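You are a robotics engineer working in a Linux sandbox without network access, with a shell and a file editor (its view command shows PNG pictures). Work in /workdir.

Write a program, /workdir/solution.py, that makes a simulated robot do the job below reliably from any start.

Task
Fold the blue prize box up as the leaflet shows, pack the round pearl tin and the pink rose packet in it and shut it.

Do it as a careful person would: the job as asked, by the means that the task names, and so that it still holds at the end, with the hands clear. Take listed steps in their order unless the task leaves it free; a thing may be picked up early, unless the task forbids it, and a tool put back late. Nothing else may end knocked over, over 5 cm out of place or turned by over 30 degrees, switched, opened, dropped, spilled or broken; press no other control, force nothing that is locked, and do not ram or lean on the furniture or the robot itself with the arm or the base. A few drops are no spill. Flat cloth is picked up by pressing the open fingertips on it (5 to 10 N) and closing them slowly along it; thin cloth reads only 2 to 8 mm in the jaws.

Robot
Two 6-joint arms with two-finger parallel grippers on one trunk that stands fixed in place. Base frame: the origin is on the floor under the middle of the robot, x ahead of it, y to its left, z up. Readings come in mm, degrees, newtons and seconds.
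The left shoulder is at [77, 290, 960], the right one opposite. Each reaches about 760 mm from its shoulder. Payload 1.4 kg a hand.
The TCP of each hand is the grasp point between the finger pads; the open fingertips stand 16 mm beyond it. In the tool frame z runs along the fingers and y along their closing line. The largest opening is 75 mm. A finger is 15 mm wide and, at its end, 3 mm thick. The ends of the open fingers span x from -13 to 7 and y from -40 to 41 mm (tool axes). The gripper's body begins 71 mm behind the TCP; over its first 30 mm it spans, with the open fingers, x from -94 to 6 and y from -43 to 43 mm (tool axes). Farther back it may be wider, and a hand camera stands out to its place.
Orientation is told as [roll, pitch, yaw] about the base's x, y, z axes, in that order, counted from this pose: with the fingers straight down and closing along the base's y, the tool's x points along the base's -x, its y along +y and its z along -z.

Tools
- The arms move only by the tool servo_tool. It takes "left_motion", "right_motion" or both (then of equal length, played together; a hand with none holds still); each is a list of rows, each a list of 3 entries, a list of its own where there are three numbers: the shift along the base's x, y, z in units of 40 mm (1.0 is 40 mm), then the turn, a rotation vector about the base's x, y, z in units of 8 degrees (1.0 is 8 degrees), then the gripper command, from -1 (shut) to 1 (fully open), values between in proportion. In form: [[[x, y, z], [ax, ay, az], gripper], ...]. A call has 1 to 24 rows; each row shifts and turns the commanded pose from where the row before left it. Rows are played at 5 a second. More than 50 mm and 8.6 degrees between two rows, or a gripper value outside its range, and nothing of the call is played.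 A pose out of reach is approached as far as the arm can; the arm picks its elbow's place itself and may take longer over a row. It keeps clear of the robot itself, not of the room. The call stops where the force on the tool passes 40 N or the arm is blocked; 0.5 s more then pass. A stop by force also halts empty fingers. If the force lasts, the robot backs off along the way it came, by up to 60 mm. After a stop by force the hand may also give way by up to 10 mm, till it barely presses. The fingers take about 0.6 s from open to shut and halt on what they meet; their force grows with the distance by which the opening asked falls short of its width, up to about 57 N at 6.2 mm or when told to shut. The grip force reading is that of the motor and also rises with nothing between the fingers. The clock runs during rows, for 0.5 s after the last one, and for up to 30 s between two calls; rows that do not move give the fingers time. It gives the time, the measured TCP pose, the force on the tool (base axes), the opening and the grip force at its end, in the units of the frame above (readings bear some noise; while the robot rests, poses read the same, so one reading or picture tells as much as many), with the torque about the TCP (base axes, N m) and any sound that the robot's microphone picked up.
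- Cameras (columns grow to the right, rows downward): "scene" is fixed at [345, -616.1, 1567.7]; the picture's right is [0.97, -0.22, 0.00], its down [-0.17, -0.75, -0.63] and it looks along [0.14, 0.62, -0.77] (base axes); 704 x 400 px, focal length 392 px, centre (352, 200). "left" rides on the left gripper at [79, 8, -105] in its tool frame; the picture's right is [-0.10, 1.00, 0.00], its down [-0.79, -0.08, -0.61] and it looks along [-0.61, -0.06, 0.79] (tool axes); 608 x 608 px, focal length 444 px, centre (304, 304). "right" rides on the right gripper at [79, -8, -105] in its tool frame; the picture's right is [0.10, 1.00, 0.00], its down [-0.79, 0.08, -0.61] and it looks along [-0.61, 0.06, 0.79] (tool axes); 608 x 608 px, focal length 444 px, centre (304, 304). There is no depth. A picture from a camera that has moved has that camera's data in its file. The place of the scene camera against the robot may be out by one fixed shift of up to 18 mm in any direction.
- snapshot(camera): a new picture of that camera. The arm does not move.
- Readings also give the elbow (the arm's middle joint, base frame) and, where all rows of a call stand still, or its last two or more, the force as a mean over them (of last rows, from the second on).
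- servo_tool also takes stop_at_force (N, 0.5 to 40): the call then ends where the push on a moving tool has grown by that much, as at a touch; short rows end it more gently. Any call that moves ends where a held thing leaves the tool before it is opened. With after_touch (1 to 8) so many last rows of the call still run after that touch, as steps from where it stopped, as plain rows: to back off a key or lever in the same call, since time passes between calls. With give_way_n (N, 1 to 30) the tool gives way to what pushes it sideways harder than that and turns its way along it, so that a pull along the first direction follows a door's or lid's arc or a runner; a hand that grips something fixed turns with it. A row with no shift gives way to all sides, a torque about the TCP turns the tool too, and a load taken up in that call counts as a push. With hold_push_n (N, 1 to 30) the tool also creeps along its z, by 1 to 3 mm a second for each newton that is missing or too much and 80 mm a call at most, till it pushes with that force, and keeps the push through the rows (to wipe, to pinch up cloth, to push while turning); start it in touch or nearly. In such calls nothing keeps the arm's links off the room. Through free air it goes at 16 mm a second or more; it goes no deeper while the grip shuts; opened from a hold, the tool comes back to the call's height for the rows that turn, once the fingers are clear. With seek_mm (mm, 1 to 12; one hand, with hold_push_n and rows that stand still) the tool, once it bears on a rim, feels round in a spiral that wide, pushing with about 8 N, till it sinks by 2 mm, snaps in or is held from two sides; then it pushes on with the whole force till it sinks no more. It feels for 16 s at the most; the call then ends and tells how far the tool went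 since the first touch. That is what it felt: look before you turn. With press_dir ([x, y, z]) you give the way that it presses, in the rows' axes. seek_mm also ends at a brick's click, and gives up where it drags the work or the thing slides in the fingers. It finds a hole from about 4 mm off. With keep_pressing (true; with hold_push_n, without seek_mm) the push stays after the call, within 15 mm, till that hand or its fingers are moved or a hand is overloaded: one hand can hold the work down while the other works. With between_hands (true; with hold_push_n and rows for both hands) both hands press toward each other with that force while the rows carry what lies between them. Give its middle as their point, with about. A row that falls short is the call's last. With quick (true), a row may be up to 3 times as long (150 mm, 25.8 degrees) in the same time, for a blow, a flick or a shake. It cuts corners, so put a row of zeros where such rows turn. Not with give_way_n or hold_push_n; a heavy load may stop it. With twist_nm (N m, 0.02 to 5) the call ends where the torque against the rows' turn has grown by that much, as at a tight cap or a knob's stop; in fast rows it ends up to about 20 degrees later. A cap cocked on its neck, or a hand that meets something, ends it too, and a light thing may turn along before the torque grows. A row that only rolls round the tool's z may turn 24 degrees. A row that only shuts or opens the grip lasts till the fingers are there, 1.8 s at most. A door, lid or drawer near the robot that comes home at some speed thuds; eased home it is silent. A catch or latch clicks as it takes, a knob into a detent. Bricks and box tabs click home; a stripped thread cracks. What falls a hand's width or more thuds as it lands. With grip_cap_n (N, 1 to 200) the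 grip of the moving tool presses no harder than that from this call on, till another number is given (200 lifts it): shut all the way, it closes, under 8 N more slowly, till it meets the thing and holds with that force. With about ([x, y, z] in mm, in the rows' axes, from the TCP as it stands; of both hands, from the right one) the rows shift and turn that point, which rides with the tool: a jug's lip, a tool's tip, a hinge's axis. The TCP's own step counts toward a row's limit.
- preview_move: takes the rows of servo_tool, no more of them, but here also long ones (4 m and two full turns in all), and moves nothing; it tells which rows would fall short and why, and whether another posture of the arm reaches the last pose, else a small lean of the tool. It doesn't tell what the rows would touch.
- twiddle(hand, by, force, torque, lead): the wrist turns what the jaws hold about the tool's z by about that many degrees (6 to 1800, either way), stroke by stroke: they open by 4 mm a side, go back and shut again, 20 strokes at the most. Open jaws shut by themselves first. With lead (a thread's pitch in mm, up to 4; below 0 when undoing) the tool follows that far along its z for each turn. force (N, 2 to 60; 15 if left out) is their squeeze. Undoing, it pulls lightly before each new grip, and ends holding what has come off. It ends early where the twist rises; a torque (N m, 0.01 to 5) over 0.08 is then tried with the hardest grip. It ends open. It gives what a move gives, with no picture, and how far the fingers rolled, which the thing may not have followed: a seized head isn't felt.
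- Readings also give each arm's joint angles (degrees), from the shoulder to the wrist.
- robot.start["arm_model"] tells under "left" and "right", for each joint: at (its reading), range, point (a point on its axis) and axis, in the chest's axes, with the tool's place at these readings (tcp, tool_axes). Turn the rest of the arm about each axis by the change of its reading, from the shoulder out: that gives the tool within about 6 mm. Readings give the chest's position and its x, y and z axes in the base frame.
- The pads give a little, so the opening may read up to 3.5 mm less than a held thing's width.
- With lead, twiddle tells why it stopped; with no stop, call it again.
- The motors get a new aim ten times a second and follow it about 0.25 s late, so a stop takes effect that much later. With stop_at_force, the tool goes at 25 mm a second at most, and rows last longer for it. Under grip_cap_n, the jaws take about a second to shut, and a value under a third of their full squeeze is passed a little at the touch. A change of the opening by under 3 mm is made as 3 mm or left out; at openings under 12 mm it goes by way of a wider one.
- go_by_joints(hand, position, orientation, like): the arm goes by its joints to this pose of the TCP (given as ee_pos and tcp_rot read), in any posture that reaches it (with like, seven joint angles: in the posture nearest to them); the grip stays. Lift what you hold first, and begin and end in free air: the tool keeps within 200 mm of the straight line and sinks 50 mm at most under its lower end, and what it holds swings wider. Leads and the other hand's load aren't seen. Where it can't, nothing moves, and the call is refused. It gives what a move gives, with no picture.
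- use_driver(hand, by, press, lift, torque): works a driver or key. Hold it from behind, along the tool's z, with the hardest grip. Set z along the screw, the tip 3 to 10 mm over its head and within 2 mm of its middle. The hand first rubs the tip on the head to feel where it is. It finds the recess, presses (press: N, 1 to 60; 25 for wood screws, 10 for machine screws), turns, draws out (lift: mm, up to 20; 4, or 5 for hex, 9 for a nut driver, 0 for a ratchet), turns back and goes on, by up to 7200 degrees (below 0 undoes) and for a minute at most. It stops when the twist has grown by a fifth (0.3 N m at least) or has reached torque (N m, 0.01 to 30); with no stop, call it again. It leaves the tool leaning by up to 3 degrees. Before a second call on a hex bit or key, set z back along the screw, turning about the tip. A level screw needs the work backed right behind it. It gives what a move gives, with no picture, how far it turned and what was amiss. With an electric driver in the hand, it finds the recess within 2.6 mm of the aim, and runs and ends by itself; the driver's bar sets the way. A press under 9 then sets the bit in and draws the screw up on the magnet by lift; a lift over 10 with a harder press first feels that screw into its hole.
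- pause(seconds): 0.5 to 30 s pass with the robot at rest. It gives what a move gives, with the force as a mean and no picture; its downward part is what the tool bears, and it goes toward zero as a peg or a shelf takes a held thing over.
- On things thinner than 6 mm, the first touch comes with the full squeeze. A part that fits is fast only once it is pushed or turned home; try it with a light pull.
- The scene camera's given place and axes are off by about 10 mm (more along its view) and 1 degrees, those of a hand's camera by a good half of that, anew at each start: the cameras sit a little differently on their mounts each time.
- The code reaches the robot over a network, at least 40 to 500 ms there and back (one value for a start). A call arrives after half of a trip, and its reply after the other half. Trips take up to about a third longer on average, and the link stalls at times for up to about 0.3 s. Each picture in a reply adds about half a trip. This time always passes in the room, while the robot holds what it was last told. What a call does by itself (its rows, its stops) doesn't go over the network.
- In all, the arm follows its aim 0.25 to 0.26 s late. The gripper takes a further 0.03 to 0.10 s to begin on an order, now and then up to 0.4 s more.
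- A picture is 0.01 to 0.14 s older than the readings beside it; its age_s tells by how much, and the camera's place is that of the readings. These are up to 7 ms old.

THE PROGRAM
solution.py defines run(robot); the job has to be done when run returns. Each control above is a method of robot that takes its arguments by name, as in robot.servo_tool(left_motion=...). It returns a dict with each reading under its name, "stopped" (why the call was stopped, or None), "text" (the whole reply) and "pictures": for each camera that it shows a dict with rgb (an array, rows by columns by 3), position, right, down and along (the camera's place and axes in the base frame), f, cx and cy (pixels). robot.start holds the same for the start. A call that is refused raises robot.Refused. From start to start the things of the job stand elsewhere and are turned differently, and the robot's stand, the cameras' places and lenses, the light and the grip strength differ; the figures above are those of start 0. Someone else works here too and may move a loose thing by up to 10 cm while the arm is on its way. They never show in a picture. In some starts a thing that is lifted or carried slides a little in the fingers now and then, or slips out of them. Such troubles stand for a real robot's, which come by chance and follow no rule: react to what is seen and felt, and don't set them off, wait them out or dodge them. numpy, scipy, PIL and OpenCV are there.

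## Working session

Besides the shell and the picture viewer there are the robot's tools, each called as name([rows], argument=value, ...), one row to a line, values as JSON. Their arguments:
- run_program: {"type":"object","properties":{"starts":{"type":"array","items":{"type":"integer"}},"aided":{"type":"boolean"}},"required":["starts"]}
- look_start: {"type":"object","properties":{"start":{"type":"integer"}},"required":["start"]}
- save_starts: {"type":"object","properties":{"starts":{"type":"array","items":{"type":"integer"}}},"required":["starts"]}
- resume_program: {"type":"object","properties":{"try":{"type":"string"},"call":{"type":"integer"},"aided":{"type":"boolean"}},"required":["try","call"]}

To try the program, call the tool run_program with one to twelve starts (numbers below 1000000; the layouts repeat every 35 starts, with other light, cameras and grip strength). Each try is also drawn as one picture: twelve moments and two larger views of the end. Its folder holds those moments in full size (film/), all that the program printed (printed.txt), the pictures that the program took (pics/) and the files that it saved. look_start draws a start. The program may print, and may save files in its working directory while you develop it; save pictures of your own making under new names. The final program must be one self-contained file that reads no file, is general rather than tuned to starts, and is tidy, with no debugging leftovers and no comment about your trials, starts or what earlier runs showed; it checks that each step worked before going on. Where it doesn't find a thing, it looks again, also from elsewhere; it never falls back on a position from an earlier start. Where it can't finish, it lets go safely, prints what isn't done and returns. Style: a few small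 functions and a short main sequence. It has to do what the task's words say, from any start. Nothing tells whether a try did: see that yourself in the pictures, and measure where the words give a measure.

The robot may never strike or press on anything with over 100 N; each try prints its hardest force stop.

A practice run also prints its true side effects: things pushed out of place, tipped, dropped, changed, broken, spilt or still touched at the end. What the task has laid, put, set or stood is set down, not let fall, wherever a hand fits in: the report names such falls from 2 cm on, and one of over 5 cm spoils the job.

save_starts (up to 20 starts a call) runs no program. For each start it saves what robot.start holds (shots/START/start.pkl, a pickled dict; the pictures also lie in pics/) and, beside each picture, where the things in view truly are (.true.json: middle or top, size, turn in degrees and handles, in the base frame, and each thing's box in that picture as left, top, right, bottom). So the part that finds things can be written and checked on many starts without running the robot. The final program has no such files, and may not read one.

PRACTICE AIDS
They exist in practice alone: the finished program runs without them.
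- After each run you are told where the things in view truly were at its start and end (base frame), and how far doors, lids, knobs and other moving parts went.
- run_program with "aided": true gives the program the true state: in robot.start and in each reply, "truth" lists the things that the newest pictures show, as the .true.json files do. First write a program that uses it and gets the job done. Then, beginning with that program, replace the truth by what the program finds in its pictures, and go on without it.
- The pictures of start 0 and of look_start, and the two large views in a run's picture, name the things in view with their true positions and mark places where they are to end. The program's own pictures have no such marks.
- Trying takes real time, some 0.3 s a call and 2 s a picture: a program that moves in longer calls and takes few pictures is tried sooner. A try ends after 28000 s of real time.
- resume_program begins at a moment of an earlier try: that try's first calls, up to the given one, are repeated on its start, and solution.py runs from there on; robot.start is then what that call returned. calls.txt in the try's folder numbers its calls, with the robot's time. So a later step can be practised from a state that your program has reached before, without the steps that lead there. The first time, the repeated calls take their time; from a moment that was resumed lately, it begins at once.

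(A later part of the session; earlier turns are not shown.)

```bash
cd /workdir && cat src/k_main.py && cat dev/B dev/S dev/G && wc -l src/*.py && ls
```

```text
# ---------------------------------------------------------------- the job

BEST_X = 390
MOST_TRIES = 8
STEADY = 55         # how far the box's middle must be from the table's edge for it not to tip over
BORNE = 104         # and for all of its floor to lie on the table
SPRUNG = {"front": 52, "rim": 45, "inner": 62}
TRAY = {"front": 89.5, "rim": 81, "inner": 98, "far side": 90, "near side": 90, "far front ear": 90, "near front ear": 90}


def folding_place(rig, reach, y, pried):
    """Where both hands get at a card whose edges reach this far from its middle.
    An edge that is to be pried up must lie either well over the table's edge or well inside it."""
    xs = np.arange(355.0, 440)
    overhang = rig.table.edge - (xs - reach)
    room = np.min(rig.table.ends[np.abs(rig.table.ys - y + 70) < 230]) - xs - reach
    costs = (np.abs(xs - BEST_X) + 5 * np.maximum(rig.table.edge + STEADY - xs, 0) + 2 * np.maximum(34 - room, 0)
             + 30 * pried * np.maximum(23 - np.abs(overhang + 7), 0))
    return vec(xs[np.argmin(costs)], y, 0)


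def hook_depth(rig, end, spot):
    """How far a finger may reach below an edge of the flat card, if that hangs over the table's edge."""
    origin, frame = rig.world.box()
    return 10 if (origin + frame @ vec(spot[0] * ENDS[end], spot[1], 0))[0] < rig.table.edge - 8 else None


def until(rig, done, what, attempt):
    while not done():
        if rig.tries == MOST_TRIES:
            raise Failed(what + " did not come off")
        DEBUG(None, 'step', what)
        attempt()
        rig.tries += 1
    rig.tries = 0


def is_placed(rig, slack):
    return np.all(np.abs(rig.world.state[BOX_POSE] - rig.place) < slack * vec(1, 2, 0.4))


def bring_box(rig, slack=9):
    """Brings the box to its place, unless it lies that near it."""
    for tries in range(6):
        if is_placed(rig, slack + 2 * tries):
            return
        DEBUG(None, 'step', 'moving the box')
        if carry_out(rig, plan(rig, *(carrying if rig.world.locked else sliding)(rig)), drag):
            way = np.abs(rig.place - rig.world.state[BOX_POSE])
            rig.world.reset(BOX_POSE, rig.place, 3 + 0.15 * way + 0.03 * way.max())
        look(rig)
    raise Failed("the box does not come to its place")


def pull_in(rig):
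    """Brings the whole of the box's floor onto the table."""
    rig.place[0] = max(rig.place[0], rig.table.edge + BORNE)
    bring_box(rig)


def work(rig, jobs):
    """Does one of the jobs that come into question.
    If the hands cannot get at the box, it is moved a little, by turns nearer and farther."""
    bring_box(rig, slack=20 if rig.tries < 2 else 7)
    try:
        carry_out(rig, plan(rig, *jobs(rig.world)))
    except Failed:
        rig.place[0] = max(rig.place[0] + 9 * rig.tries * (-1) ** rig.tries, rig.table.edge + STEADY)
        bring_box(rig, slack=7)


def crease(rig, name, least, rest, jobs, **others):
    """Works a crease until it stays at the least angle; rest is where it should come to lie."""
    def attempt():
        work(rig, jobs)
        look(rig, {name: rest, **others})
    until(rig, lambda: rig.world.angle(name) > least, "folding the " + name, attempt)


def raise_sides(rig):
    def depth(end):
        return hook_depth(rig, end, (139.4, 0))
    for end in ENDS:
        if depth(end) is None:
            crease(rig, end + " side", 6, 14, lambda world: side_tilt(world, end))
    for end in ENDS:
        crease(rig, end + " side", 74, 81, lambda world: side_fold(world, end, depth(end)))


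def roll_front(rig):
    """One try at rolling the front wall. If it is then seen to stand, the tray's creases count as locked."""
    work(rig, front_roll)
    tray, shots = deepcopy(rig.world), shots_from(rig, OVER_FRONT)
    tray.lock(TRAY)
    share, tray = recognise(tray, shots, TRAY)
    before_wall = shots[0].kind_at(tray.box_view(shots[0]).pixels(grid(range(-60, 61, 10), [100], [25])))
    DEBUG(rig, 'look', (share, tray)); DEBUG(None, 'step', 'blue %.2f hidden %.2f' % (np.mean(before_wall == BLUE), np.mean(before_wall == HIDDEN)))
    if share > 0.7 and np.mean(before_wall == BLUE) < 0.3:
        rig.world = tray
    look(rig, SPRUNG if not rig.world.locked else ())


def lock_front(rig):
    until(rig, lambda: rig.world.locked, "rolling the front wall", partial(roll_front, rig))
    for _ in range(2):
        if "click" not in rig.heard:
            DEBUG(None, 'step', 'press')
            work(rig, rim_press)
            look(rig)


def raise_wings(rig):
    for end in ENDS:
        if hook_depth(rig, end, (126.9, -205)) is None:
            crease(rig, end + " wing", 7, 16, lambda world: wing_tilt(world, end))
    for end in ENDS:
        crease(rig, end + " wing", 87, 93, lambda world: wing_fold(world, end, hook_depth(rig, end, (126.9, -205))))


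def prepare(rig):
    shots = survey(rig)
    rig.table = Table(rig.world, shots)
    rig.obstacles, rig.place = rig.table.obstacles(), folding_place(rig, 139.4, 15, pried=True)
    rig.gifts = {gift: find_gift(rig, gift, shots) for gift in GIFTS}
    park(rig)
    for gift in GIFTS:
        until(rig, partial(is_aside, rig, gift), f"putting the {gift} aside", partial(put_aside, rig, gift))
    bring_box(rig)


def fold_ears(rig):
    for end in ENDS:
        for ear in (end + " front ear", end + " back ear"):
            crease(rig, ear, 82, 89, partial(ear_fold, ear=ear))
        pull_in(rig)


def move_for_lid(rig):
    rig.place = folding_place(rig, 126.9, 80, pried=False)
    bring_box(rig)


def raise_lid(rig):
    pull_in(rig)
    crease(rig, "back", 8, 14, back_tilt)
    crease(rig, "flap", 55, 69, flap_fold)
    crease(rig, "back", 35, 44, back_fold, lid=13)


def pack_gifts(rig):
    for gift in GIFTS:
        until(rig, partial(is_packed, rig, gift), f"packing the {gift}", partial(pack, rig, gift))


def shut_box(rig):
    crease(rig, "lid", 85, 92, lid_shut, back=89, flap=88)


STEPS = prepare, raise_sides, fold_ears, lock_front, move_for_lid, raise_wings, raise_lid, pack_gifts, shut_box


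def run(robot):
    rig, left = Rig(robot), list(STEPS)
    try:
        while left:
            left[0](rig)
            del left[0]
    except (Failed, robot.Refused) as trouble:
        print(f"Stopped: {trouble}. Not done:", ", ".join(step.__name__.replace("_", " ") for step in left))
        with suppress(Failed, robot.Refused):
            let_go(rig, dict.fromkeys(HANDS, 75))
            park(rig)
#!/bin/bash
# B run: one line per start with the steps tried
cd /workdir
for d in $(ls -d runs/${1}*); do echo "## ${d#runs/}: $(grep '^==\|^FAILED\|^DONE\|click\|passed its\|Error\|^table' $d/log.txt | uniq | sed 's/^== [0-9]* //; s/ t=[0-9]*//; s/folding the //; s/.*click.*/CLICK/; s/.*passed its limit at \([0-9]*\).*/STOP\1/; s/moving the box/mv/; s/far /F/; s/near /N/; s/front ear/FE/; s/back ear/BE/; s/side/S/; s/wing/W/; s/rolling the front wall/roll/; s/packing the [a-z]* /pack-/; s/putting the [a-z]* \([a-z]*\) aS/aside-\1/; s/table \([0-9]*\).*/E\1/' | tr '\n' ',') $(tail -2 $d/log.txt | tr '\n' ' ')"; done
#!/bin/bash
# S run 'pattern' [nth]: the lines of one step
grep -v '^ *?\|^ glance' /workdir/runs/$1/log.txt | awk -v p="$2" -v n=${3:-1} '/^==/&&$0~p{k++} k==n{print} k==n&&/^look/{exit}' | sed 's/ x([^)]*)//; s/ o 2.[0-9]//; s/; the commanded.*//; s/^[0-9]* \. //' | cut -c1-130
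#!/bin/bash
# G [from line]: last run's log, compact
grep -v '~\|glance\|^ *?' /workdir/runs/${2:-$(ls /workdir/runs | tail -1)}/log.txt | sed -n "${1:-1},\$p" | sed 's/ x([^)]*)//; s/; the comm.*//; s/^[0-9]* \. //' | cut -c1-160
  123 src/a_base.py
  126 src/b_box.py
  170 src/c_vision.py
  179 src/d_model.py
  170 src/e_rig.py
  235 src/f_plan.py
  186 src/g_fold.py
  150 src/h_look.py
  166 src/i_jobs.py
  120 src/j_pack.py
  172 src/k_main.py
 1797 total
dev
frozen
log.txt
old1
pics
runs
shots
solution.py
src
start0
```

```bash
cd /workdir && cat src/j_pack.py src/i_jobs.py
```

```text
# ---------------------------------------------------------------- the tin and the packet

INSIDE = vec(-82, -72), vec(82, 66)         # corners of the floor that wings and flap leave free
IN_BOX = {"pearl tin": [(42, 25), (-42, 25), (45, -30), (-45, -30)],
          "rose packet": [(-8, -32, 0), (-30, -10, 135), (-38, -3, 90), (8, -32, 0), (38, -3, 90), (0, 28, 0)]}


def outline_of(gift, pose):
    return GIFTS[gift].ring(1, 0, 1) @ turn(Z * pose[2]).T + (*pose[:2], TABLE)


def find_gift(rig, gift, shots):
    """Where a gift lies, as these shots show it or more from other places."""
    looks, middle = GIFTS[gift], vec(480, np.mean(rig.table.ys), 0)
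    for place in (None, OUTWARDS, *HIGH_LOOKOUTS[:2], *SPARE_LOOKOUTS):
        shots = shots + shots_from(rig, place) if place else shots
        pose, score = rig.world.search(shots, looks.contrast, middle, (276, 456), looks.yaws, table=rig.table)
        DEBUG(rig, 'gift', (gift, pose, score))
        if score > 0.69:
            return pose
    if score < 0.5:
        raise Failed(f"the {gift} is not to be seen")
    return pose


def gift_below(rig, gift, hand, pose):
    """Where exactly a gift lies, if the hand that hovers over this pose sees it there."""
    looks, shots = GIFTS[gift], [rig.shot(hand)]
    pose, score = rig.world.search(shots, looks.contrast, pose, (24, 24), looks.yaws / 8, 6)
    pose = rig.world.search(shots, looks.solid, pose, (18, 18), looks.yaws / 15, 6)[0]
    DEBUG(rig, 'gift', (gift, pose, score))
    return pose if score > 0.55 else None


def is_packed(rig, gift):
    origin, frame = rig.world.box()
    outline = ((outline_of(gift, rig.gifts[gift]) - origin) @ frame)[:, :2]
    return np.all((outline > INSIDE[0]) & (outline < INSIDE[1]))


def moving_gift(rig, gift, hand, pose, target, spin):
    """The job of taking a gift from a pose to a place in the base frame, turned by spin."""
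    origin, frame = rig.world.box()
    start, end = (vec((*pose[:2], TABLE), (*target, TABLE)) - origin) @ frame
    others = [(outline_of(name, place) - origin) @ frame for name, place in rig.gifts.items() if name != gift]
    card = np.concatenate([raised_card(rig.world["creases"]), *others])
    shares = np.linspace(0, 1, 11)
    gaps = cdist(card[:, :2], (start + np.outer(shares, end - start))[:, :2]) - GIFTS[gift].radius - 15
    heights = np.max(card[:, 2:] - 2 * np.maximum(gaps, 0), axis=0, initial=0) + 15

    def route(axes):
        low, shut = (Aim(start + Z * (np.abs(axes[2]) @ (4.5, half, 1)), axes, opening) for half, opening in ((39, 75), (25, 0)))
        way = [shut.but((end - start) * share + height * Z, axes=turn(Z * spin * share) @ axes)
               for share, height in zip(shares, heights)]
        down = way[-1].but((CARD - heights[-1]) * Z, rows=3)
        free = down.but(low.tip - shut.tip, opening=64, rows=4)
        return [low.but(-55 * axes[:, 2]), low.but(8 * Z, rows=3), low.but(push=-Z, rows=3), shut.but(push=-Z, rows=6), *way,
                down.but(7 * Z), down, free, free.but(55 * Z), above(free.but(55 * Z), np.max(card[:, 2]) + 5)]
    inward = unit((arm_root(hand) - origin - frame @ start) * (1, 1, 0)) @ frame
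    lengthwise = turn(Z * pose[2])[:, 0] @ frame
    aheads = [turn(Z * yaw) @ inward for yaw in (0, 40, -40)] if gift == "pearl tin" else [lengthwise, -lengthwise]
    choices = [(cost + (spin / 90) ** 2 + (axes[2, 1] * 8) ** 2, axes) for ahead in aheads
               for cost, axes in stances(ahead, (0, 12, -12, -24, -36, -48), (0, 7, -7, 13, -13), [0])]
    return {hand: (route, choices, card)}


def move_gift(rig, gift, targets):
    """One try at taking a gift to the first of these targets (x, y and maybe yaw) that suits a hand.
    If need be it is gripped askew, and the jaws turn it straight."""
    pose = rig.gifts[gift]
    for target, skew, hand in product(targets, (0, 25, -25), sorted(HANDS, key=lambda hand: -HANDS[hand] * pose[1])):
        spins = (target[2] - pose[2] - skew) % 180 - vec(0, 180) if len(target) > 2 else (0, 40, -40)
        with suppress(Failed):
            path = plan(rig, *[moving_gift(rig, gift, hand, pose + skew * Z, target[:2], spin) for spin in spins])[hand]
            break
    else:
        raise Failed(f"the hands cannot get at the {gift}")
    rig.go(hand, *path[:APPROACH], pace=40, rest=1)
    seen = gift_below(rig, gift, hand, pose)
    if seen is not None:
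        shift = vec(*(seen - pose)[:2], 0) @ rig.world.box()[1]
        rig.go(hand, *[aim.but(shift, rows=aim.rows) for aim in path[APPROACH + 1:APPROACH + 5]], grip_cap_n=20)
        DEBUG(rig, hand, 'grip', {})
        if not (36 < rig.state(hand).opening < 58 and rig.go(hand, *path[APPROACH + 5:-3])):
            let_go(rig, {hand: 75})
        seen = gift_below(rig, gift, hand, vec(*target, 0)[:3])
    rig.go(hand, above(rig.in_box(rig.aim[hand]), path[-1].tip[2]), grip_cap_n=200)
    shots = look(rig)
    rig.gifts[gift] = find_gift(rig, gift, shots) if seen is None else seen


def pack(rig, gift):
    origin, frame = rig.world.box()
    targets = [(*(origin + frame @ vec(x, y, 0))[:2], *np.add(yaw, rig.world["box"][5])) for x, y, *yaw in IN_BOX[gift]]
    others = np.concatenate([outline_of(name, pose) for name, pose in rig.gifts.items() if name != gift])
    move_gift(rig, gift, [target for target in targets if cdist(outline_of(gift, (*target, 0)), others).min() > 9])


def working_zone(rig, first=0):
    """Points that the card covers now, on its way to where it is folded and there; the first poses are left out."""
    pulled_in = np.maximum(rig.place, (rig.table.edge + BORNE, 0, 0))
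    stops = rig.world.state[BOX_POSE], rig.place, pulled_in, pulled_in + 20 * Y, rig.place + 20 * Y
    poses = [pose for start, end in zip(stops, stops[1:]) for pose in np.linspace(start, end, 4)][first:]
    return cKDTree(np.concatenate([FACE_POINT @ turn(Z * yaw).T + (x, y, TABLE + 18) for x, y, yaw in poses]))


def is_aside(rig, gift):
    return working_zone(rig, first=1).query(outline_of(gift, rig.gifts[gift]))[0].min() > 18


def put_aside(rig, gift):
    pose, radius = rig.gifts[gift], GIFTS[gift].radius
    spots = grid(np.arange(max(rig.table.edge + radius + 20, 280), 620, 15), rig.table.ys[::4], [TABLE + 20])
    others = [(*place[:2], TABLE) for name, place in rig.gifts.items() if name != gift]
    spare = np.min([rig.table.room(spots) - 20, working_zone(rig).query(spots)[0] - 35, cdist(spots, others)[:, 0] - 90], axis=0)
    reach = cdist(spots[:, :2], [arm_root(hand)[:2] for hand in HANDS]).min(axis=1)
    costs = np.linalg.norm(spots[:, :2] - pose[:2], axis=1) + 3 * np.maximum(reach - 480, 0) + 30 * np.maximum(radius - spare, 0)
    move_gift(rig, gift, spots[np.argsort(costs)[:24:4], :2])


# ---------------------------------------------------------------- the leaflet's steps, each as a choice of jobs

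ENDS = {"far": 1, "near": -1}
FRONT = ["front", "rim", "inner", "far front ear", "near front ear"]


def swing(crease, start, top, lift):
    """Steps that fold a panel past its place and hold it there, since it springs back by two fifths."""
    angles = np.linspace(start, top, int((top - start) / 18) + 2)[1:]
    lifts = np.interp(angles, (50, 100, 150), (lift, 3.2, 4)) * np.minimum((angles - start) / max(start / 1.5, 1), 1)
    steps = [({crease: angle}, force, np.interp(angle, (25, 55, 90), (6.5, 4, 0)), 3) for angle, force in zip(angles, lifts)]
    return [({crease: start}, 0, np.interp(start, (30, 80), (5, 0)), 3)] + steps + [(*steps[-1][:3], 25)]


def way_to_place(rig):
    """The shifts and turns that take the box to its place in three stages."""
    origin, frame = rig.world.box()
    shift, yaw = (vec(*rig.place[:2], origin[2]) - origin) @ frame, rig.place[2] - rig.world["box"][5]
    return [(shift * share, turn(Z * yaw * share)) for share in (1 / 3, 2 / 3, 1)]


def sliding(rig):
    """Drags the card to its place under two fingers, which press where the table bears it."""
    (origin, frame), card = rig.world.box(), raised_card(rig.world["creases"])

    def dragging(hand, ys):
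        spots = grid(ys, (-20, 5, 30, 55), [2])[:, (1, 0, 2)]
        spot = spots[np.argmax(np.minimum((origin + spots @ frame.T)[:, 0], max(rig.table.edge + 35, 300)))]
        stops = [shift + spin @ spot for shift, spin in way_to_place(rig)]
        pull = 2.5 * unit(stops[-1] - spot) * min(np.linalg.norm(stops[-1] - spot) / 10, 1) - 5 * Z

        def route(axes):
            return [Aim(spot + 4 * Z, axes), Aim(spot, axes, push=-5 * Z)] + [Aim(stop, axes, 0, pull, 2) for stop in stops]
        return route, pressing(spot, hand, None)[1], card
    return [{"left": dragging("left", (110, 30) if rig.world.angle("front") < 5 else [-20]), "right": dragging("right", (-230, -160))}]


def carrying(rig):
    """Takes the tray to its place by its front wall."""
    return [{"left": (*handling((0, 78), way_to_place(rig)), raised_card(rig.world["creases"], without=FRONT))}]


def side_tilt(world, end):
    """Starts a side's crease: the side is held on the table while the card is lifted by the opposite one."""
    flip, side, other = ENDS[end], end + " side", "near side" if end == "far" else "far side"
    bent = world.angle(other)
    steps = [({side: angle, other: bent + give}, *rest) for angle, give, *rest in (
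        (0, 0, 0, 6, 3), (3, 1, 0.7, 6, 2), (8, 2, 1.1, 6, 2), (14, 3, 1.3, 6, 1), (22, 3, 1.3, 5.5, 2), (34, 4, 1.3, 5, 2),
        (46, 4, 1.4, 4.5, 2), (46, 4, 1.4, 4.5, 7), (30, 3, 0.8, 4, 3), (15, 1, 0.4, 3, 3))]
    return [fold_job(world, roles, partial(sweeping, opening=opening), other,
                     (-139.4 * flip, 30 * HANDS[roles[0]]), steps, (105 * flip, 15 * HANDS[roles[1]]), 12, side)
            for roles, opening in product(ROLES, (0, 75) if bent > 8 else [75])]


def side_fold(world, end, depth):
    side = end + " side"
    return [fold_job(world, roles, partial(sweeping, depth=depth, opening=opening), side,
                     (139.4 * ENDS[end], 40 * HANDS[roles[0]]), swing(side, world.angle(side), 149, 3.8),
                     (0, 20 * HANDS[roles[1]]), 16) for roles, opening in product(ROLES, (0, 75))]


def ear_fold(world, ear):
    side, (_, way, _) = PANELS[ear][:2]
    flip, roles, start = ENDS[ear.split()[0]], ROLES[int(way < 0)], world.angle(ear)
    steps = [({ear: angle, side: 85}, 1.5, 0, 3) for angle in np.linspace(start, 150, 6)[1:]]
    steps = [({ear: start}, 0, 0, 3)] + steps + [(steps[-1][0], 1.3, 0, 20)]
    return [fold_job(world, roles, partial(swinging, hand=roles[0]), ear, (137.5 * flip, 117 * way), steps,
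                     (93.5 * flip, -50 * way), 6, holding=clamping)]


def front_roll(world):
    start = max(world.angle("front"), 11)
    if world.angle("rim") + world.angle("inner") > 35:
        stroke, spot = rolling_again, 149.5
        steps = [({"front": angle}, min(force, 4), 0, 3) for angle, force in np.linspace((start, 0), (90, 6), 5)]
    else:
        stroke, spot = rolling, 182.4
        steps = [(start, 0, 0, 4, 3), (start - 3, 5, 1.5, 5, 3)] + [(max(front, start), *rest) for front, *rest in (
            (11, 6, 2.2, 5.5, 3), (26, 8.5, 3.2, 5.5, 4), (45, 8.5, 3, 4, 3), (62, 8, 2.5, 2, 3), (76, 8, 2.3, 0, 3))]
        steps = [({"front": front, "rim": give, "inner": give}, *rest) for front, give, *rest in steps]
    return [fold_job(world, ROLES[0], stroke, "inner", (0, spot), steps, (94 * flip, -35), 12, holding=lifting)
            for flip in (1, -1)]


def rim_press(world):
    """Presses the rolled front wall's tabs into their slots."""
    def route(axes):
        return [Aim((0, 77, 58), axes), Aim((0, 77, 51), axes, push=-5 * Z, rows=4),
                Aim((0, 77, 51), axes, push=-16 * Z, rows=4), Aim((0, 77, 51), axes, push=-16 * Z, rows=4)]
    return [{"left": (route, stances(-Y, (0, 10), SIDEWAYS[:3], [0]), raised_card(world["creases"], without=FRONT))}]


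def wing_tilt(world, end):
    """Starts a wing's crease: the wing is held on the table while the box is tipped onto it."""
    flip, wing = ENDS[end], end + " wing"

    def tipping(top):
        angles = 0, 17, 34, top, top, 34, 24, 15, 8, 0
        return handling((0, 78), [about(vec(90 * flip, 0, 1.3), Y * flip * angle) for angle in angles], 15, (51 - top) / 3)
    press, choices = pressing((105 * flip, -215), "right", -12 * Z)
    card = np.concatenate([raised_card(with_angles(world["creases"], {wing: angle}), wing) for angle in (0, 22, 45)])
    return [{"left": (*tipping(top), raised_card(world["creases"], without=FRONT)),
             "right": (lambda axes: press(axes)[:1] + press(axes), choices, card)} for top in (51, 45)]


def wing_fold(world, end, depth):
    flip, wing = ENDS[end], end + " wing"
    return [fold_job(world, ROLES[1], partial(sweeping, depth=depth, opening=opening), wing, (126.9 * flip, -205),
                     swing(wing, world.angle(wing), 156 + world.angle(wing) / 12, 4.6), (offset * flip, -170), 11)
            for opening, offset in ((0, 10), (75, 0))]


def back_tilt(world):
    """Starts the back wall's crease by tipping the tray onto it, which leaves the lid raised off the table."""
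    moves = [about(vec(0, -HALF_Y, 1.3), X * angle) for angle in (15, 30, 45, 45, 30, 15, 5, 0)]
    return [{"left": (*handling((HALF_X * flip, -10), moves, 15), raised_card(world["creases"], without=[end + " side"]))}
            for end, flip in ENDS.items()]


def flap_fold(world):
    start = max(world.angle("flap"), 28)
    steps = [({"flap": start}, 0, 0, 3)] * 2 + [({"flap": start}, 4.2, 4, 3)] + swing("flap", start, 122, 4.2)[1:]
    steps = [({**angles, "back": 0, "lid": 0}, *rest) for angles, *rest in steps]
    return [fold_job(world, ROLES[1], partial(sweeping, depth=16, rising=0.15, backs=(35, 28, 42)), "flap", (0, -322.7),
                     steps, (0, -205), 13, holding=rocking)]


def back_fold(world):
    """Stands the back wall up and starts the lid's crease, while the front wall is held."""
    back, lid = world.angle("back"), world.angle("lid")
    steps = [(back, lid, 0, 0, 3)] + [(angle, lid + give, 1, 0.8, 4)
                                      for angle, give in ((25, 4), (45, 8), (65, 10), (85, 12)) if angle > back + 5]
    steps += [(90, 22, 1.5, 0.3, 4), (90, 32, 1.6, 0.3, 4), (90, 32, 1.6, 0.3, 15), (75, 26, 0.5, 0, 4), (52, 18, 0, 0, 4)]

    def holding(axes):
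        place = Aim((0, 78, 26), axes, 40)
        return [place, place.but(opening=0, rows=5), place.but(opening=0, push=-3 * Z)]
    return lid_job(world, partial(sweeping, depth=22, rising=0.25, backs=(35, 28, 42), inset=70), -282.7, steps,
                   holding, stances(-Y, [0], SIDEWAYS[:5], (90, -90)))


def lid_shut(world):
    """Lowers the lid against a stop at the front wall, which then tucks the flap in."""
    start = vec(world.angle("back"), world.angle("lid"), 0, 0)
    steps = [(*step, 4) for step in np.linspace(start, (90, max(55, start[1] + 3), 2, 0), 5)] + [
        (90, 64, 2.7, 0, 4), (90, 70, 2.7, 0, 4), (90, 70, 2.2, 0, 1), (90, 70, 2.2, 0, 1), (90, 70, 2.6, -0.6, 1),
        (90, 70, 4, -2.4, 1), (90, 75, 4.2, -2.8, 4), (90, 80, 4.1, -3.1, 4), (90, 81, 3.6, 0, 1), (90, 85, 5.3, 0, 4),
        (90, 88, 5.6, 0, 4)]
    stiffness = 1 - world.angle("lid") / 300        # a crease grows softer as it is bent
    steps = [(back, lid, stiffness * lift, stiffness * press, rows) for back, lid, lift, press, rows in steps]

    def tucking(axes):
        stop = Aim((0, 88, 36), axes, 70, -0.1 * Z)
        return [stop.but(10 * Y, push=0 * Z)] + [stop] * 8 + [Aim((0, y, z), axes, 70, -push * Z, rows) for y, z, push, rows in (
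            (108, 40, 0, 1), (108, 86, 0, 1), (85, 78, 0.1, 4), (68, 72, 0.1, 5), (70, 61, 0.1, 1), (72, 58, 0.1, 1),
            (100, 60, 0, 1))]
    return lid_job(world, spanning, -192, steps, tucking, stances(-Y, (25, 32, 18), [0], [0]))


def lid_job(world, stroke, spot, steps, route, choices):
    """A job in which the right hand moves back wall and lid, and the left one works at the front wall."""
    steps = [({"back": back, "lid": lid}, *rest) for back, lid, *rest in steps]
    job = fold_job(world, ROLES[1], stroke, "lid", (0, spot), steps, (0, 0), 0)
    return [{**job, "left": (route, choices, raised_card(world["creases"], without=FRONT + ["flap"]))}]
```

```bash
cd /workdir && cat src/f_plan.py
```

```text
# ---------------------------------------------------------------- choosing how to hold the hands

BEAM = vec(-100, -450, 800), vec(152, 450, 855)     # corners of the beam that carries the arms
ARM_GAP = 30
APPROACH = 4        # number of aims on a hand's way through free air
PARKED = 350, 300, 210, 0, -20, -72
MOST_LEAD = 110     # the robot calls an arm blocked when its command leads it by much more


def aim_angles(hand, aim):
    return joint_angles(hand, aim.tip - aim.axes @ TIP, aim.axes)[0]


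def arm_balls(hand, angles, opening):
    """Centres and radii of balls that fill an arm, the fingers first."""
    directions, points, (position, axes) = joint_lines(hand, angles)
    rods = [((1.5, side * (opening / 2 + 1), 13, 3), (x, side * (opening / 2 + 12), -62, 12))
            for side in (1, -1) for x in (-6, -38, -70)]
    rods += [((x, -32, -80, 13), (x, 32, -80, 13)) for x in (-8, -44, -80)]
    rods += [((-44, 0, -105, 30), (-44, 0, -170, 30)), ((-20, 0, -118, 6), (87, 8 * HANDS[hand], -115, 17))]
    rods = np.array(rods)
    rods[..., :3] = rods[..., :3] @ axes.T + position
    motor = directions[4] * HANDS[hand]
    links = [(points[4] + 30 * motor, points[4] + 62 * motor), (points[3], points[4] + 45 * motor),
             (points[3] - 12 * directions[3], points[3] + 12 * directions[3]), (points[3], points[2])]
    rods = np.r_[rods, np.insert(links, 3, 34, axis=2)]
    return np.linspace(rods[:, 0], rods[:, 1], 7, axis=1).reshape(-1, 4)


def gap_between(balls, others):
    return np.min(cdist(balls[:, :3], others[:, :3]) - balls[:, 3:] - others[:, 3], initial=99)


def body_gap(hand, balls):
    centres, radii = balls[:-14, :3], balls[:-14, 3]
    return min(np.min(np.linalg.norm(centres - np.clip(centres, *BEAM), axis=1) - radii) - 4,
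               np.min(np.linalg.norm((centres - arm_root(hand))[:, :2], axis=1) - radii) - 75)


def stances(ahead, backs, asides, spins):
    """Ways to hold a hand, with their costs: the camera side faces ahead, then the hand is spun and leant.
    The first lean of each list is the best one."""
    upright = np.c_[ahead, np.cross(-Z, ahead), -Z]
    return [(((back - backs[0]) / 15) ** 2 + ((aside - asides[0]) / 20) ** 2,
             turn(np.cross(ahead, Z) * back) @ turn(ahead * aside) @ turn(Z * spin) @ upright)
            for back, aside, spin in product(backs, asides, spins)]


def by_joints(hand, start, end, count):
    """Aims on the way from one aim to another when every joint turns evenly."""
    way = np.linspace(aim_angles(hand, start), aim_angles(hand, end), count + 1)[1:]
    evenly = np.linspace((start.tip[2], start.opening), (end.tip[2], end.opening), count + 1)[1:]
    poses = [joint_lines(hand, angles)[2] for angles in way]
    return [Aim((*(position + axes @ TIP)[:2], height), axes, opening)
            for (position, axes), (height, opening) in zip(poses, evenly)]


def above(aim, height=85):
    return aim.but(Z * max(height - aim.tip[2], 15), push=0 * Z)


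def lookout(hand, x, y, height, roll, pitch, yaw):
    """A pose for the left hand in the base frame, or its mirror image for the right."""
    side = HANDS[hand]
    return Aim((x, y * side, TABLE + height), tool_axes(roll * side, pitch, yaw * side), 75)


def fits(rig, hand, path, card):
    """What it costs an arm to follow a path and the balls that it sweeps; None if it cannot."""
    box = rig.world.box()
    aims = [aim.placed(*box) for aim in path[:2:-2] + path[2::-1] + [above(path[0])]]
    swept, spare = [], 99
    for aim in aims + by_joints(hand, aims[-1], lookout(hand, *PARKED), 9)[:5]:
        angles = aim_angles(hand, aim)
        pushing = angles + give_per_newton(hand, angles) @ aim.push
        spare = min(spare, *(np.minimum(angles, pushing) - JOINT_MIN), *(JOINT_MAX - np.maximum(angles, pushing)))
        if spare < 4:
            return None
        balls = arm_balls(hand, angles, aim.opening)
        spare = min(spare, body_gap(hand, balls), 2 * np.min(card.query(balls[:, :3], distance_upper_bound=90)[0] - balls[:, 3]),
                    np.min((balls[:, 2] - balls[:, 3])[balls[:, 3] > 11]) - box[0][2] - 10)
        swept.append(balls)
        if aim.push.any():
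            swept.append(arm_balls(hand, pushing, aim.opening) - (0, 0, 0, 12))
            lead = np.linalg.norm(joint_lines(hand, pushing)[2][0] + aim.axes @ TIP - aim.tip)
            spare = min(spare, body_gap(hand, swept[-1]) - 18, (MOST_LEAD - lead) / 2)
        if spare < 4:
            return None
    return 12 / spare, np.concatenate(swept)


def options(rig, hand, route, choices, card):
    """The paths that a hand can follow clear of the card, cheapest first. route gives the path for a stance.
    Once a step has failed twice, the costs are shuffled a little, so that other stances get their turn."""
    origin, frame = rig.world.box()
    card = cKDTree(np.r_[card @ frame.T + origin, rig.obstacles])
    found, dice = [], np.random.default_rng(rig.tries)
    for cost, axes in choices:
        path = route(axes)
        fit = fits(rig, hand, path, card)
        if fit:
            found.append((cost + fit[0] + dice.random() * (rig.tries > 1), path, fit[1]))
    return sorted(found, key=lambda option: option[0])


def approach(rig, hand, aim):
    """Aims that take a hand through free air to this one."""
    return [rig.in_box(step) for step in by_joints(hand, rig.aim[hand], aim.placed(*rig.world.box()), APPROACH)]


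def letting_go(aim, opening):
    return [aim.but(push=0 * Z, opening=opening, rows=4), above(aim.but(opening=opening))]


def let_go(rig, openings):
    """Relaxes the hands where they are, opens them this wide and lifts them."""
    for _ in range(3):
        if rig.move({hand: letting_go(rig.state(hand), opening) for hand, opening in openings.items()}):
            return


def whole_paths(rig, paths):
    """The paths with their ways in and out; a hand that is done first stays till the other is."""
    length = max(map(len, paths.values()))
    return {hand: approach(rig, hand, above(path[0])) + [path[0].but(12 * Z), path[0].but(rows=3)] + path[1:]
            + [path[-1].but()] * (length - len(path)) + letting_go(path[-1], max(aim.opening for aim in path))
            for hand, path in paths.items()}


def plan(rig, *jobs):
    """The cheapest paths for one of these jobs. A job gives, for each hand that takes part, a route and stances."""
    choices = [(sum(option[0] for option in chosen), job, chosen) for job in jobs
               for chosen in product(*[options(rig, hand, *job[hand]) for hand in job])]
    resting = {hand: arm_balls(hand, aim_angles(hand, aim), aim.opening) for hand, aim in rig.aim.items()}
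    for margin in (9, 0):
        gap, refused = ARM_GAP, []
        for _, job, chosen in sorted(choices, key=lambda choice: choice[0])[:6000]:
            _, paths, swept = zip(*chosen)
            left, right = {**resting, **dict(zip(job, swept))}.values()
            if not any(path in refused for path in paths) and gap_between(left[::3], right[::3]) > gap < gap_between(left, right):
                whole = whole_paths(rig, dict(zip(job, paths)))
                objection = rig.objection(whole, margin)
                if not objection:
                    return whole
                if "other arm" in objection:
                    gap = max(gap + 2, gap_between(left, right) - 5)
                else:
                    refused += [path for hand, path in zip(job, paths) if hand in objection]
    raise Failed("the hands cannot get at it")


def bracing(hold, step):
    """The force with which a hand holds the card against the other one's push."""
    return *(-0.8 * step.push[:2] * hold.push.any()), hold.push[2]


def drift(rig, hand, aim):
    """The shift and turn on the table by which a hand, and with it the wall that it grips, has left its aim."""
    state = rig.state(hand)
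    normal, wanted = state.axes[:, 1] * (1, 1, 0), aim.axes[:, 1] * (1, 1, 0)
    frame = turn(np.degrees(np.cross(wanted, normal)))
    return (state.tip - frame @ aim.tip) * (1, 1, 0), frame


def drag(rig, paths):
    """Takes hands that move the box along their paths, pulling on until they have got there; tells whether they have."""
    moved = rig.move(paths, pace=40)
    for _ in range(3):
        lags = {hand: (path[-1].tip - rig.state(hand).tip) * (1, 1, 0) for hand, path in paths.items()}
        DEBUG(rig, list(paths)[0], 'lag ' + ' '.join('(%.0f,%.0f)' % tuple(lag[:2]) for lag in lags.values()), paths)
        if moved and 4 < max(map(np.linalg.norm, lags.values())) < 45:
            moved = rig.move({hand: [rig.in_box(rig.aim[hand]).but(lag, rows=3)] for hand, lag in lags.items()})
    return moved


def follow(rig, paths):
    """Takes hands that fold the card along their paths; False as soon as a finger slips off or is held up."""
    lead, *helpers = sorted(paths, key=lambda hand: -sum(aim.way is not None for aim in paths[hand]))
    first, extra, offset = 0, 0 * Z, 0 * Z
    shifted = regripped = 0 * Z, np.eye(3)
    for k, aim in enumerate(paths[lead]):
        if aim.way is None and aim.feel is None and k + 1 < len(paths[lead]):
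            continue
        way, feel = (0 * Z if direction is None else direction for direction in (aim.way, aim.feel))
        for again in range(3):
            stage = {lead: [step.placed(*shifted).but(offset, push=step.push + extra * step.push.any(), rows=2 if again else step.rows)
                            for step in paths[lead][first:k + 1]]}
            for hand in helpers:
                regripped = shifted if paths[hand][k].opening else regripped
                holds = [hold.placed(*regripped) for hold in paths[hand][first:]]
                stage[hand] = [hold.but(push=bracing(hold, step), rows=1 if again else hold.rows) if way.any() or feel.any()
                               else hold for hold, step in zip(holds, stage[lead])]
            moved, first = rig.move(stage, pace=40) or "held thing" in rig.reading["text"], k
            for hand in helpers:
                if paths[hand][0].opening > paths[hand][k].opening == 0:
                    shifted = drift(rig, hand, paths[hand][k])
            miss = aim.placed(*shifted).tip + offset - rig.state(lead).tip
            DEBUG(rig, lead, '%d x(%.1f,%.1f,%.1f) m(%.0f,%.0f,%.0f)' % (k, *extra, *miss) + (' d(%.0f,%.0f,%.1f)' % (*shifted[0][:2], turn_vector(shifted[1])[2]) if shifted[0].any() else ''), paths)
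            if moved and rig.reading["stopped"]:
                continue
            extra = np.clip(extra + 0.08 * miss * way.any(), -4, 4)
            if not moved or miss @ way < 5 or np.linalg.norm(miss) > 30:
                break
        if not moved or miss @ way > 12 or miss @ feel < -16 or np.linalg.norm(miss) > 30:
            return False
        first, offset = k + 1, offset - feel * np.clip(miss @ feel, -6, 2)
    return True


def carry_out(rig, paths, play=follow):
    """Plays a plan if the hovering hands see the box where it was, and lets go; tells whether all went as planned."""
    if not (rig.move({hand: path[:APPROACH] for hand, path in paths.items()}, pace=40, rest=1) and still_there(rig, paths)):
        return False
    done = play(rig, {hand: path[APPROACH:-2] for hand, path in paths.items()})
    let_go(rig, {hand: path[-1].opening for hand, path in paths.items()})
    return done


def travel(rig, aims):
    for _ in range(3):
        if rig.move({hand: approach(rig, hand, aim) for hand, aim in aims.items()}, pace=40, rest=1):
            return
        let_go(rig, dict.fromkeys(aims, 75))
    raise Failed("an arm was held up on its way")


def park(rig, pose=PARKED):
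    """Takes both hands to a lookout. One that stays off its commanded pose there has lost track of it."""
    travel(rig, {hand: rig.in_box(lookout(hand, *pose)) for hand in HANDS})
    for hand in HANDS:
        if np.linalg.norm(rig.command[hand][0] - rig.read(hand)[0]) > 6:
            DEBUG(rig, 'step', 'RESYNC %s %s' % (hand, (rig.command[hand][0] - rig.read(hand)[0]).round(1)))
            rig.stay(hand)
```

```bash
cd /workdir && bash dev/G 1 096_start46 | sed -n '1,75p'; echo ......; bash dev/G 1 096_start46 | tail -22
```

```text
== 9 survey 0.99 t=11
look 12 0.98 (505,-163,-5) e(3,8,0.6)
look 15 0.99 (506,-161,-5) e(4,10,0.6)
look 18 0.97 (504,-161,-5) e(2,10,0.8)
gift 18 tin 1.12 (441,187,0) e(-6,12,38)
gift 18 packet 0.59 (312,-72,-90) e(-307,433,81)
gift 21 packet 0.83 (627,-493,10) e(8,12,1)
== 22 putting the pearl tin aside t=37
 plan 2s l lean(-13,-5) yaw -11 o75
gift 25 tin 0.67 (441,184,0) e(-6,9,38)
grip l(-98,340,4) o 48.8 x=502 y=-171 yaw=-6
gift 28 tin 0.72 (559,269,0) e(-7,15,38)
look 32 0.98 (505,-161,-5) e(3,10,0.7)
== 32 moving the box t=57
 plan 5s l lean(-15,19) yaw 33 o0 r lean(-0,-20) yaw -90 o0
   ! 38 ['stopped in row 11 (right hand): the force on the tool passed its limit at 40 N (the readings are from after the stop)
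lag (-101,108) (-74,106) l(-60,165,7) r(-55,-172,8) x=468 y=-111 yaw=-4
lag (-101,108) (-74,106) l(-60,165,7) r(-55,-172,8)
lag (-101,108) (-74,106) l(-60,165,7) r(-55,-172,8)
look 45 0.98 (470,-101,-3) e(2,10,1.4)
== 45 moving the box t=83
 plan 4s l lean(-0,20) yaw 58 o0 r lean(-0,-20) yaw -90 o0
lag (-4,-1) (-9,3) l(-106,222,6) r(-86,-121,7) x=412 y=-12 yaw=-1
lag (0,-1) (-6,1) l(-111,222,6) r(-89,-120,7) x=409 y=-10
lag (0,-1) (-4,-0) l(-111,222,6) r(-90,-118,7)
look 59 0.93 (408,-2,-0) e(-0,8,0.7)
== 59 moving the box t=110
 plan 4s l lean(-0,20) yaw -90 o0 r lean(-0,-20) yaw -90 o0
lag (-3,2) (-2,2) l(-36,124,6) r(-34,-216,6) x=397 y=3
lag (-3,2) (-2,2) l(-36,124,6) r(-34,-216,6)
lag (-3,2) (-2,2) l(-36,124,6) r(-34,-216,6)
look 70 0.94 (396,11,0) e(-1,8,1.0)
table 334 [-612  316] 724
== 70 folding the far side t=133
 plan 4s r lean(-5,-20) yaw 92 o75 l lean(-0,30) yaw -0 o0
3 m(-2,6,4) r(-101,-36,1) l(99,12,4)
12 m(1,6,2) r(-93,-36,63) l(99,12,3) front=2 back=3 lid=2 FS=15 NS=2 x=400 tilt=15
14 m(1,1,-0) r(-118,-31,71) l(99,12,4) FS=10 x=398 tilt=9
look 84 0.91 (395,10,-0) e(-1,8,0.9) FS=14
== 84 folding the far side t=157
 plan 15s r lean(2,-30) yaw 89 o75 l lean(-0,20) yaw 58 o0
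3 m(2,0,-1) r(99,-40,8) l(-0,21,6) back=0 lid=-0 FS=20 x=396 tilt=0
4 m(2,0,-3) r(92,-40,23) l(-1,21,6) FS=39
5 m(-2,1,3) r(87,-41,27) l(-1,20,6) FS=48
6 m(-1,1,3) r(87,-41,35) l(-1,20,6) FS=64
7 m(1,1,4) r(82,-41,38) l(-1,20,6) FS=84
8 m(-1,1,1) r(72,-41,39) l(-1,20,6) FS=99
9 m(-1,2,1) r(61,-42,36) l(-1,20,6) FS=117
10 m(-1,1,2) r(52,-41,30) l(-1,20,6) front=0 FS=134
11 m(-8,1,-6) r(52,-41,29) l(-1,20,6) FS=136 FFE=-3 FBE=-3
11 m(-7,1,-5) r(51,-41,29) l(-0,20,6)
11 m(-7,1,-5) r(51,-41,29) l(-0,20,6) FFE=-6 FBE=-6
12 m(-6,1,-5) r(50,-41,28) l(-0,20,6) FS=139 FFE=-10 FBE=-10
12 m(-6,1,-4) r(50,-41,28) l(-0,21,6)
12 m(-6,1,-4) r(50,-41,28) l(-1,20,6) FFE=-12 FBE=-12
14 m(-5,-1,-2) r(76,-39,58) l(-0,20,6) FS=83 FFE=-1 FBE=-1
look 110 0.92 (395,10,-0) e(-1,8,0.7) FS=84
== 110 folding the near side t=204
 plan 11s r lean(-15,-30) yaw 100 o75 l lean(-0,20) yaw -0 o0
3 m(-1,-1,2) r(-101,-39,1) l(-4,19,4) NS=-2
4 m(1,-0,3) r(-100,-40,14) l(-6,19,3) NS=14
5 m(0,-0,2) r(-94,-40,25) l(-6,20,3) NS=31
6 m(2,0,3) r(-87,-40,32) l(-4,19,4) NS=46
7 m(-4,0,-0) r(-84,-40,39) l(-4,19,4) NS=71
8 m(-4,0,2) r(-79,-40,40) l(-4,19,4) NS=86
9 m(2,-0,1) r(-73,-40,40) l(-4,19,4) NS=95
10 m(-0,-0,1) r(-61,-40,37) l(-4,19,4) NS=115
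11 m(-1,-0,2) r(-52,-40,31) l(-4,19,4) NS=134
12 m(5,-1,-5) r(-50,-39,29) l(-3,19,4) NS=137 NFE=-5 NBE=-5
12 m(4,-0,-4) r(-49,-40,29) l(-4,19,4) NFE=-9 NBE=-9
12 m(3,-1,-4) r(-48,-39,28) l(-4,19,4) NS=140 NFE=-12 NBE=-12
13 m(3,-1,-3) r(-48,-39,27) l(-4,19,4) NFE=-14 NBE=-14
15 m(3,-1,2) r(-75,-39,56) l(-5,19,4) NS=85 NFE=-1 NBE=-1
look 133 0.87 (396,9,-0) e(-1,7,0.8) NS=85
== 133 folding the far front ear t=247
......
11 m(-8,-1,-4) r(8,-268,32) l(-4,-207,7) flap=118
12 m(-8,-3,-4) r(8,-266,31) l(-4,-207,7) flap=122
14 m(0,2,1) r(-0,-304,55) l(-4,-207,7) flap=70
look 353 0.92 (437,78,-0) e(-3,9,1.5) flap=70/70
== 353 folding the back t=675
 plan 1s r lean(-10,-34) yaw -6 o0 l lean(-0,-0) yaw 0 o40
3 m(-1,2,0) d(-3,3,-0.3) r(-3,-272,22) l(-3,81,23) o 8.6 y=70 tilt=0
4 m(-3,-6,-4) d(-5,1,-0.5) r(-4,-249,79) l(-4,79,23) o 8.6 inner=100 lid=4
5 m(-1,3,2) d(-4,2,-0.6) r(-6,-207,135) l(-3,80,23) o 8.6 lid=10
6 m(1,1,2) d(-4,2,-0.7) r(-7,-141,170) l(-3,80,23) o 8.6 lid=12
7 m(4,-1,3) d(-4,2,-0.7) r(-9,-79,130) l(-3,80,23) o 8.6 back=86 lid=9
8 m(4,2,2) d(-4,2,-0.9) r(-9,-56,127) l(-3,80,23) o 8.6 back=90 lid=18
9 m(2,2,1) d(-4,2,-0.5) r(-6,-43,121) l(-3,80,23) o 8.6 lid=29 y=72
10 m(1,1,2) d(-4,2,-0.7) r(-6,-42,120) l(-3,80,23) o 8.6
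11 m(-3,-4,-3) d(-4,2,-0.7) r(-2,-78,134) l(-3,80,23) o 8.6 back=80 lid=20
12 m(2,1,0) d(-3,2,-0.7) r(-8,-162,162) l(-2,80,23) o 8.6 lid=14
14 m(2,0,-3) d(-3,3,-0.6) r(-7,-194,180) l(-2,81,23) o 8.6 lid=12
look 372 0.87 (437,79,-1) e(-3,7,0.9) back=43 lid=13/12
== 372 packing the pearl tin t=708
FAILED the hands cannot get at the pearl tin
372  front=90 rim=80 inner=98 back=80 lid=12 flap=70 FS=89 FFE=90 FBE=86 FW=101 NS=90 NFE=90 NBE=87 NW=93 x=440 y=72 yaw=-2
real 669 s
```

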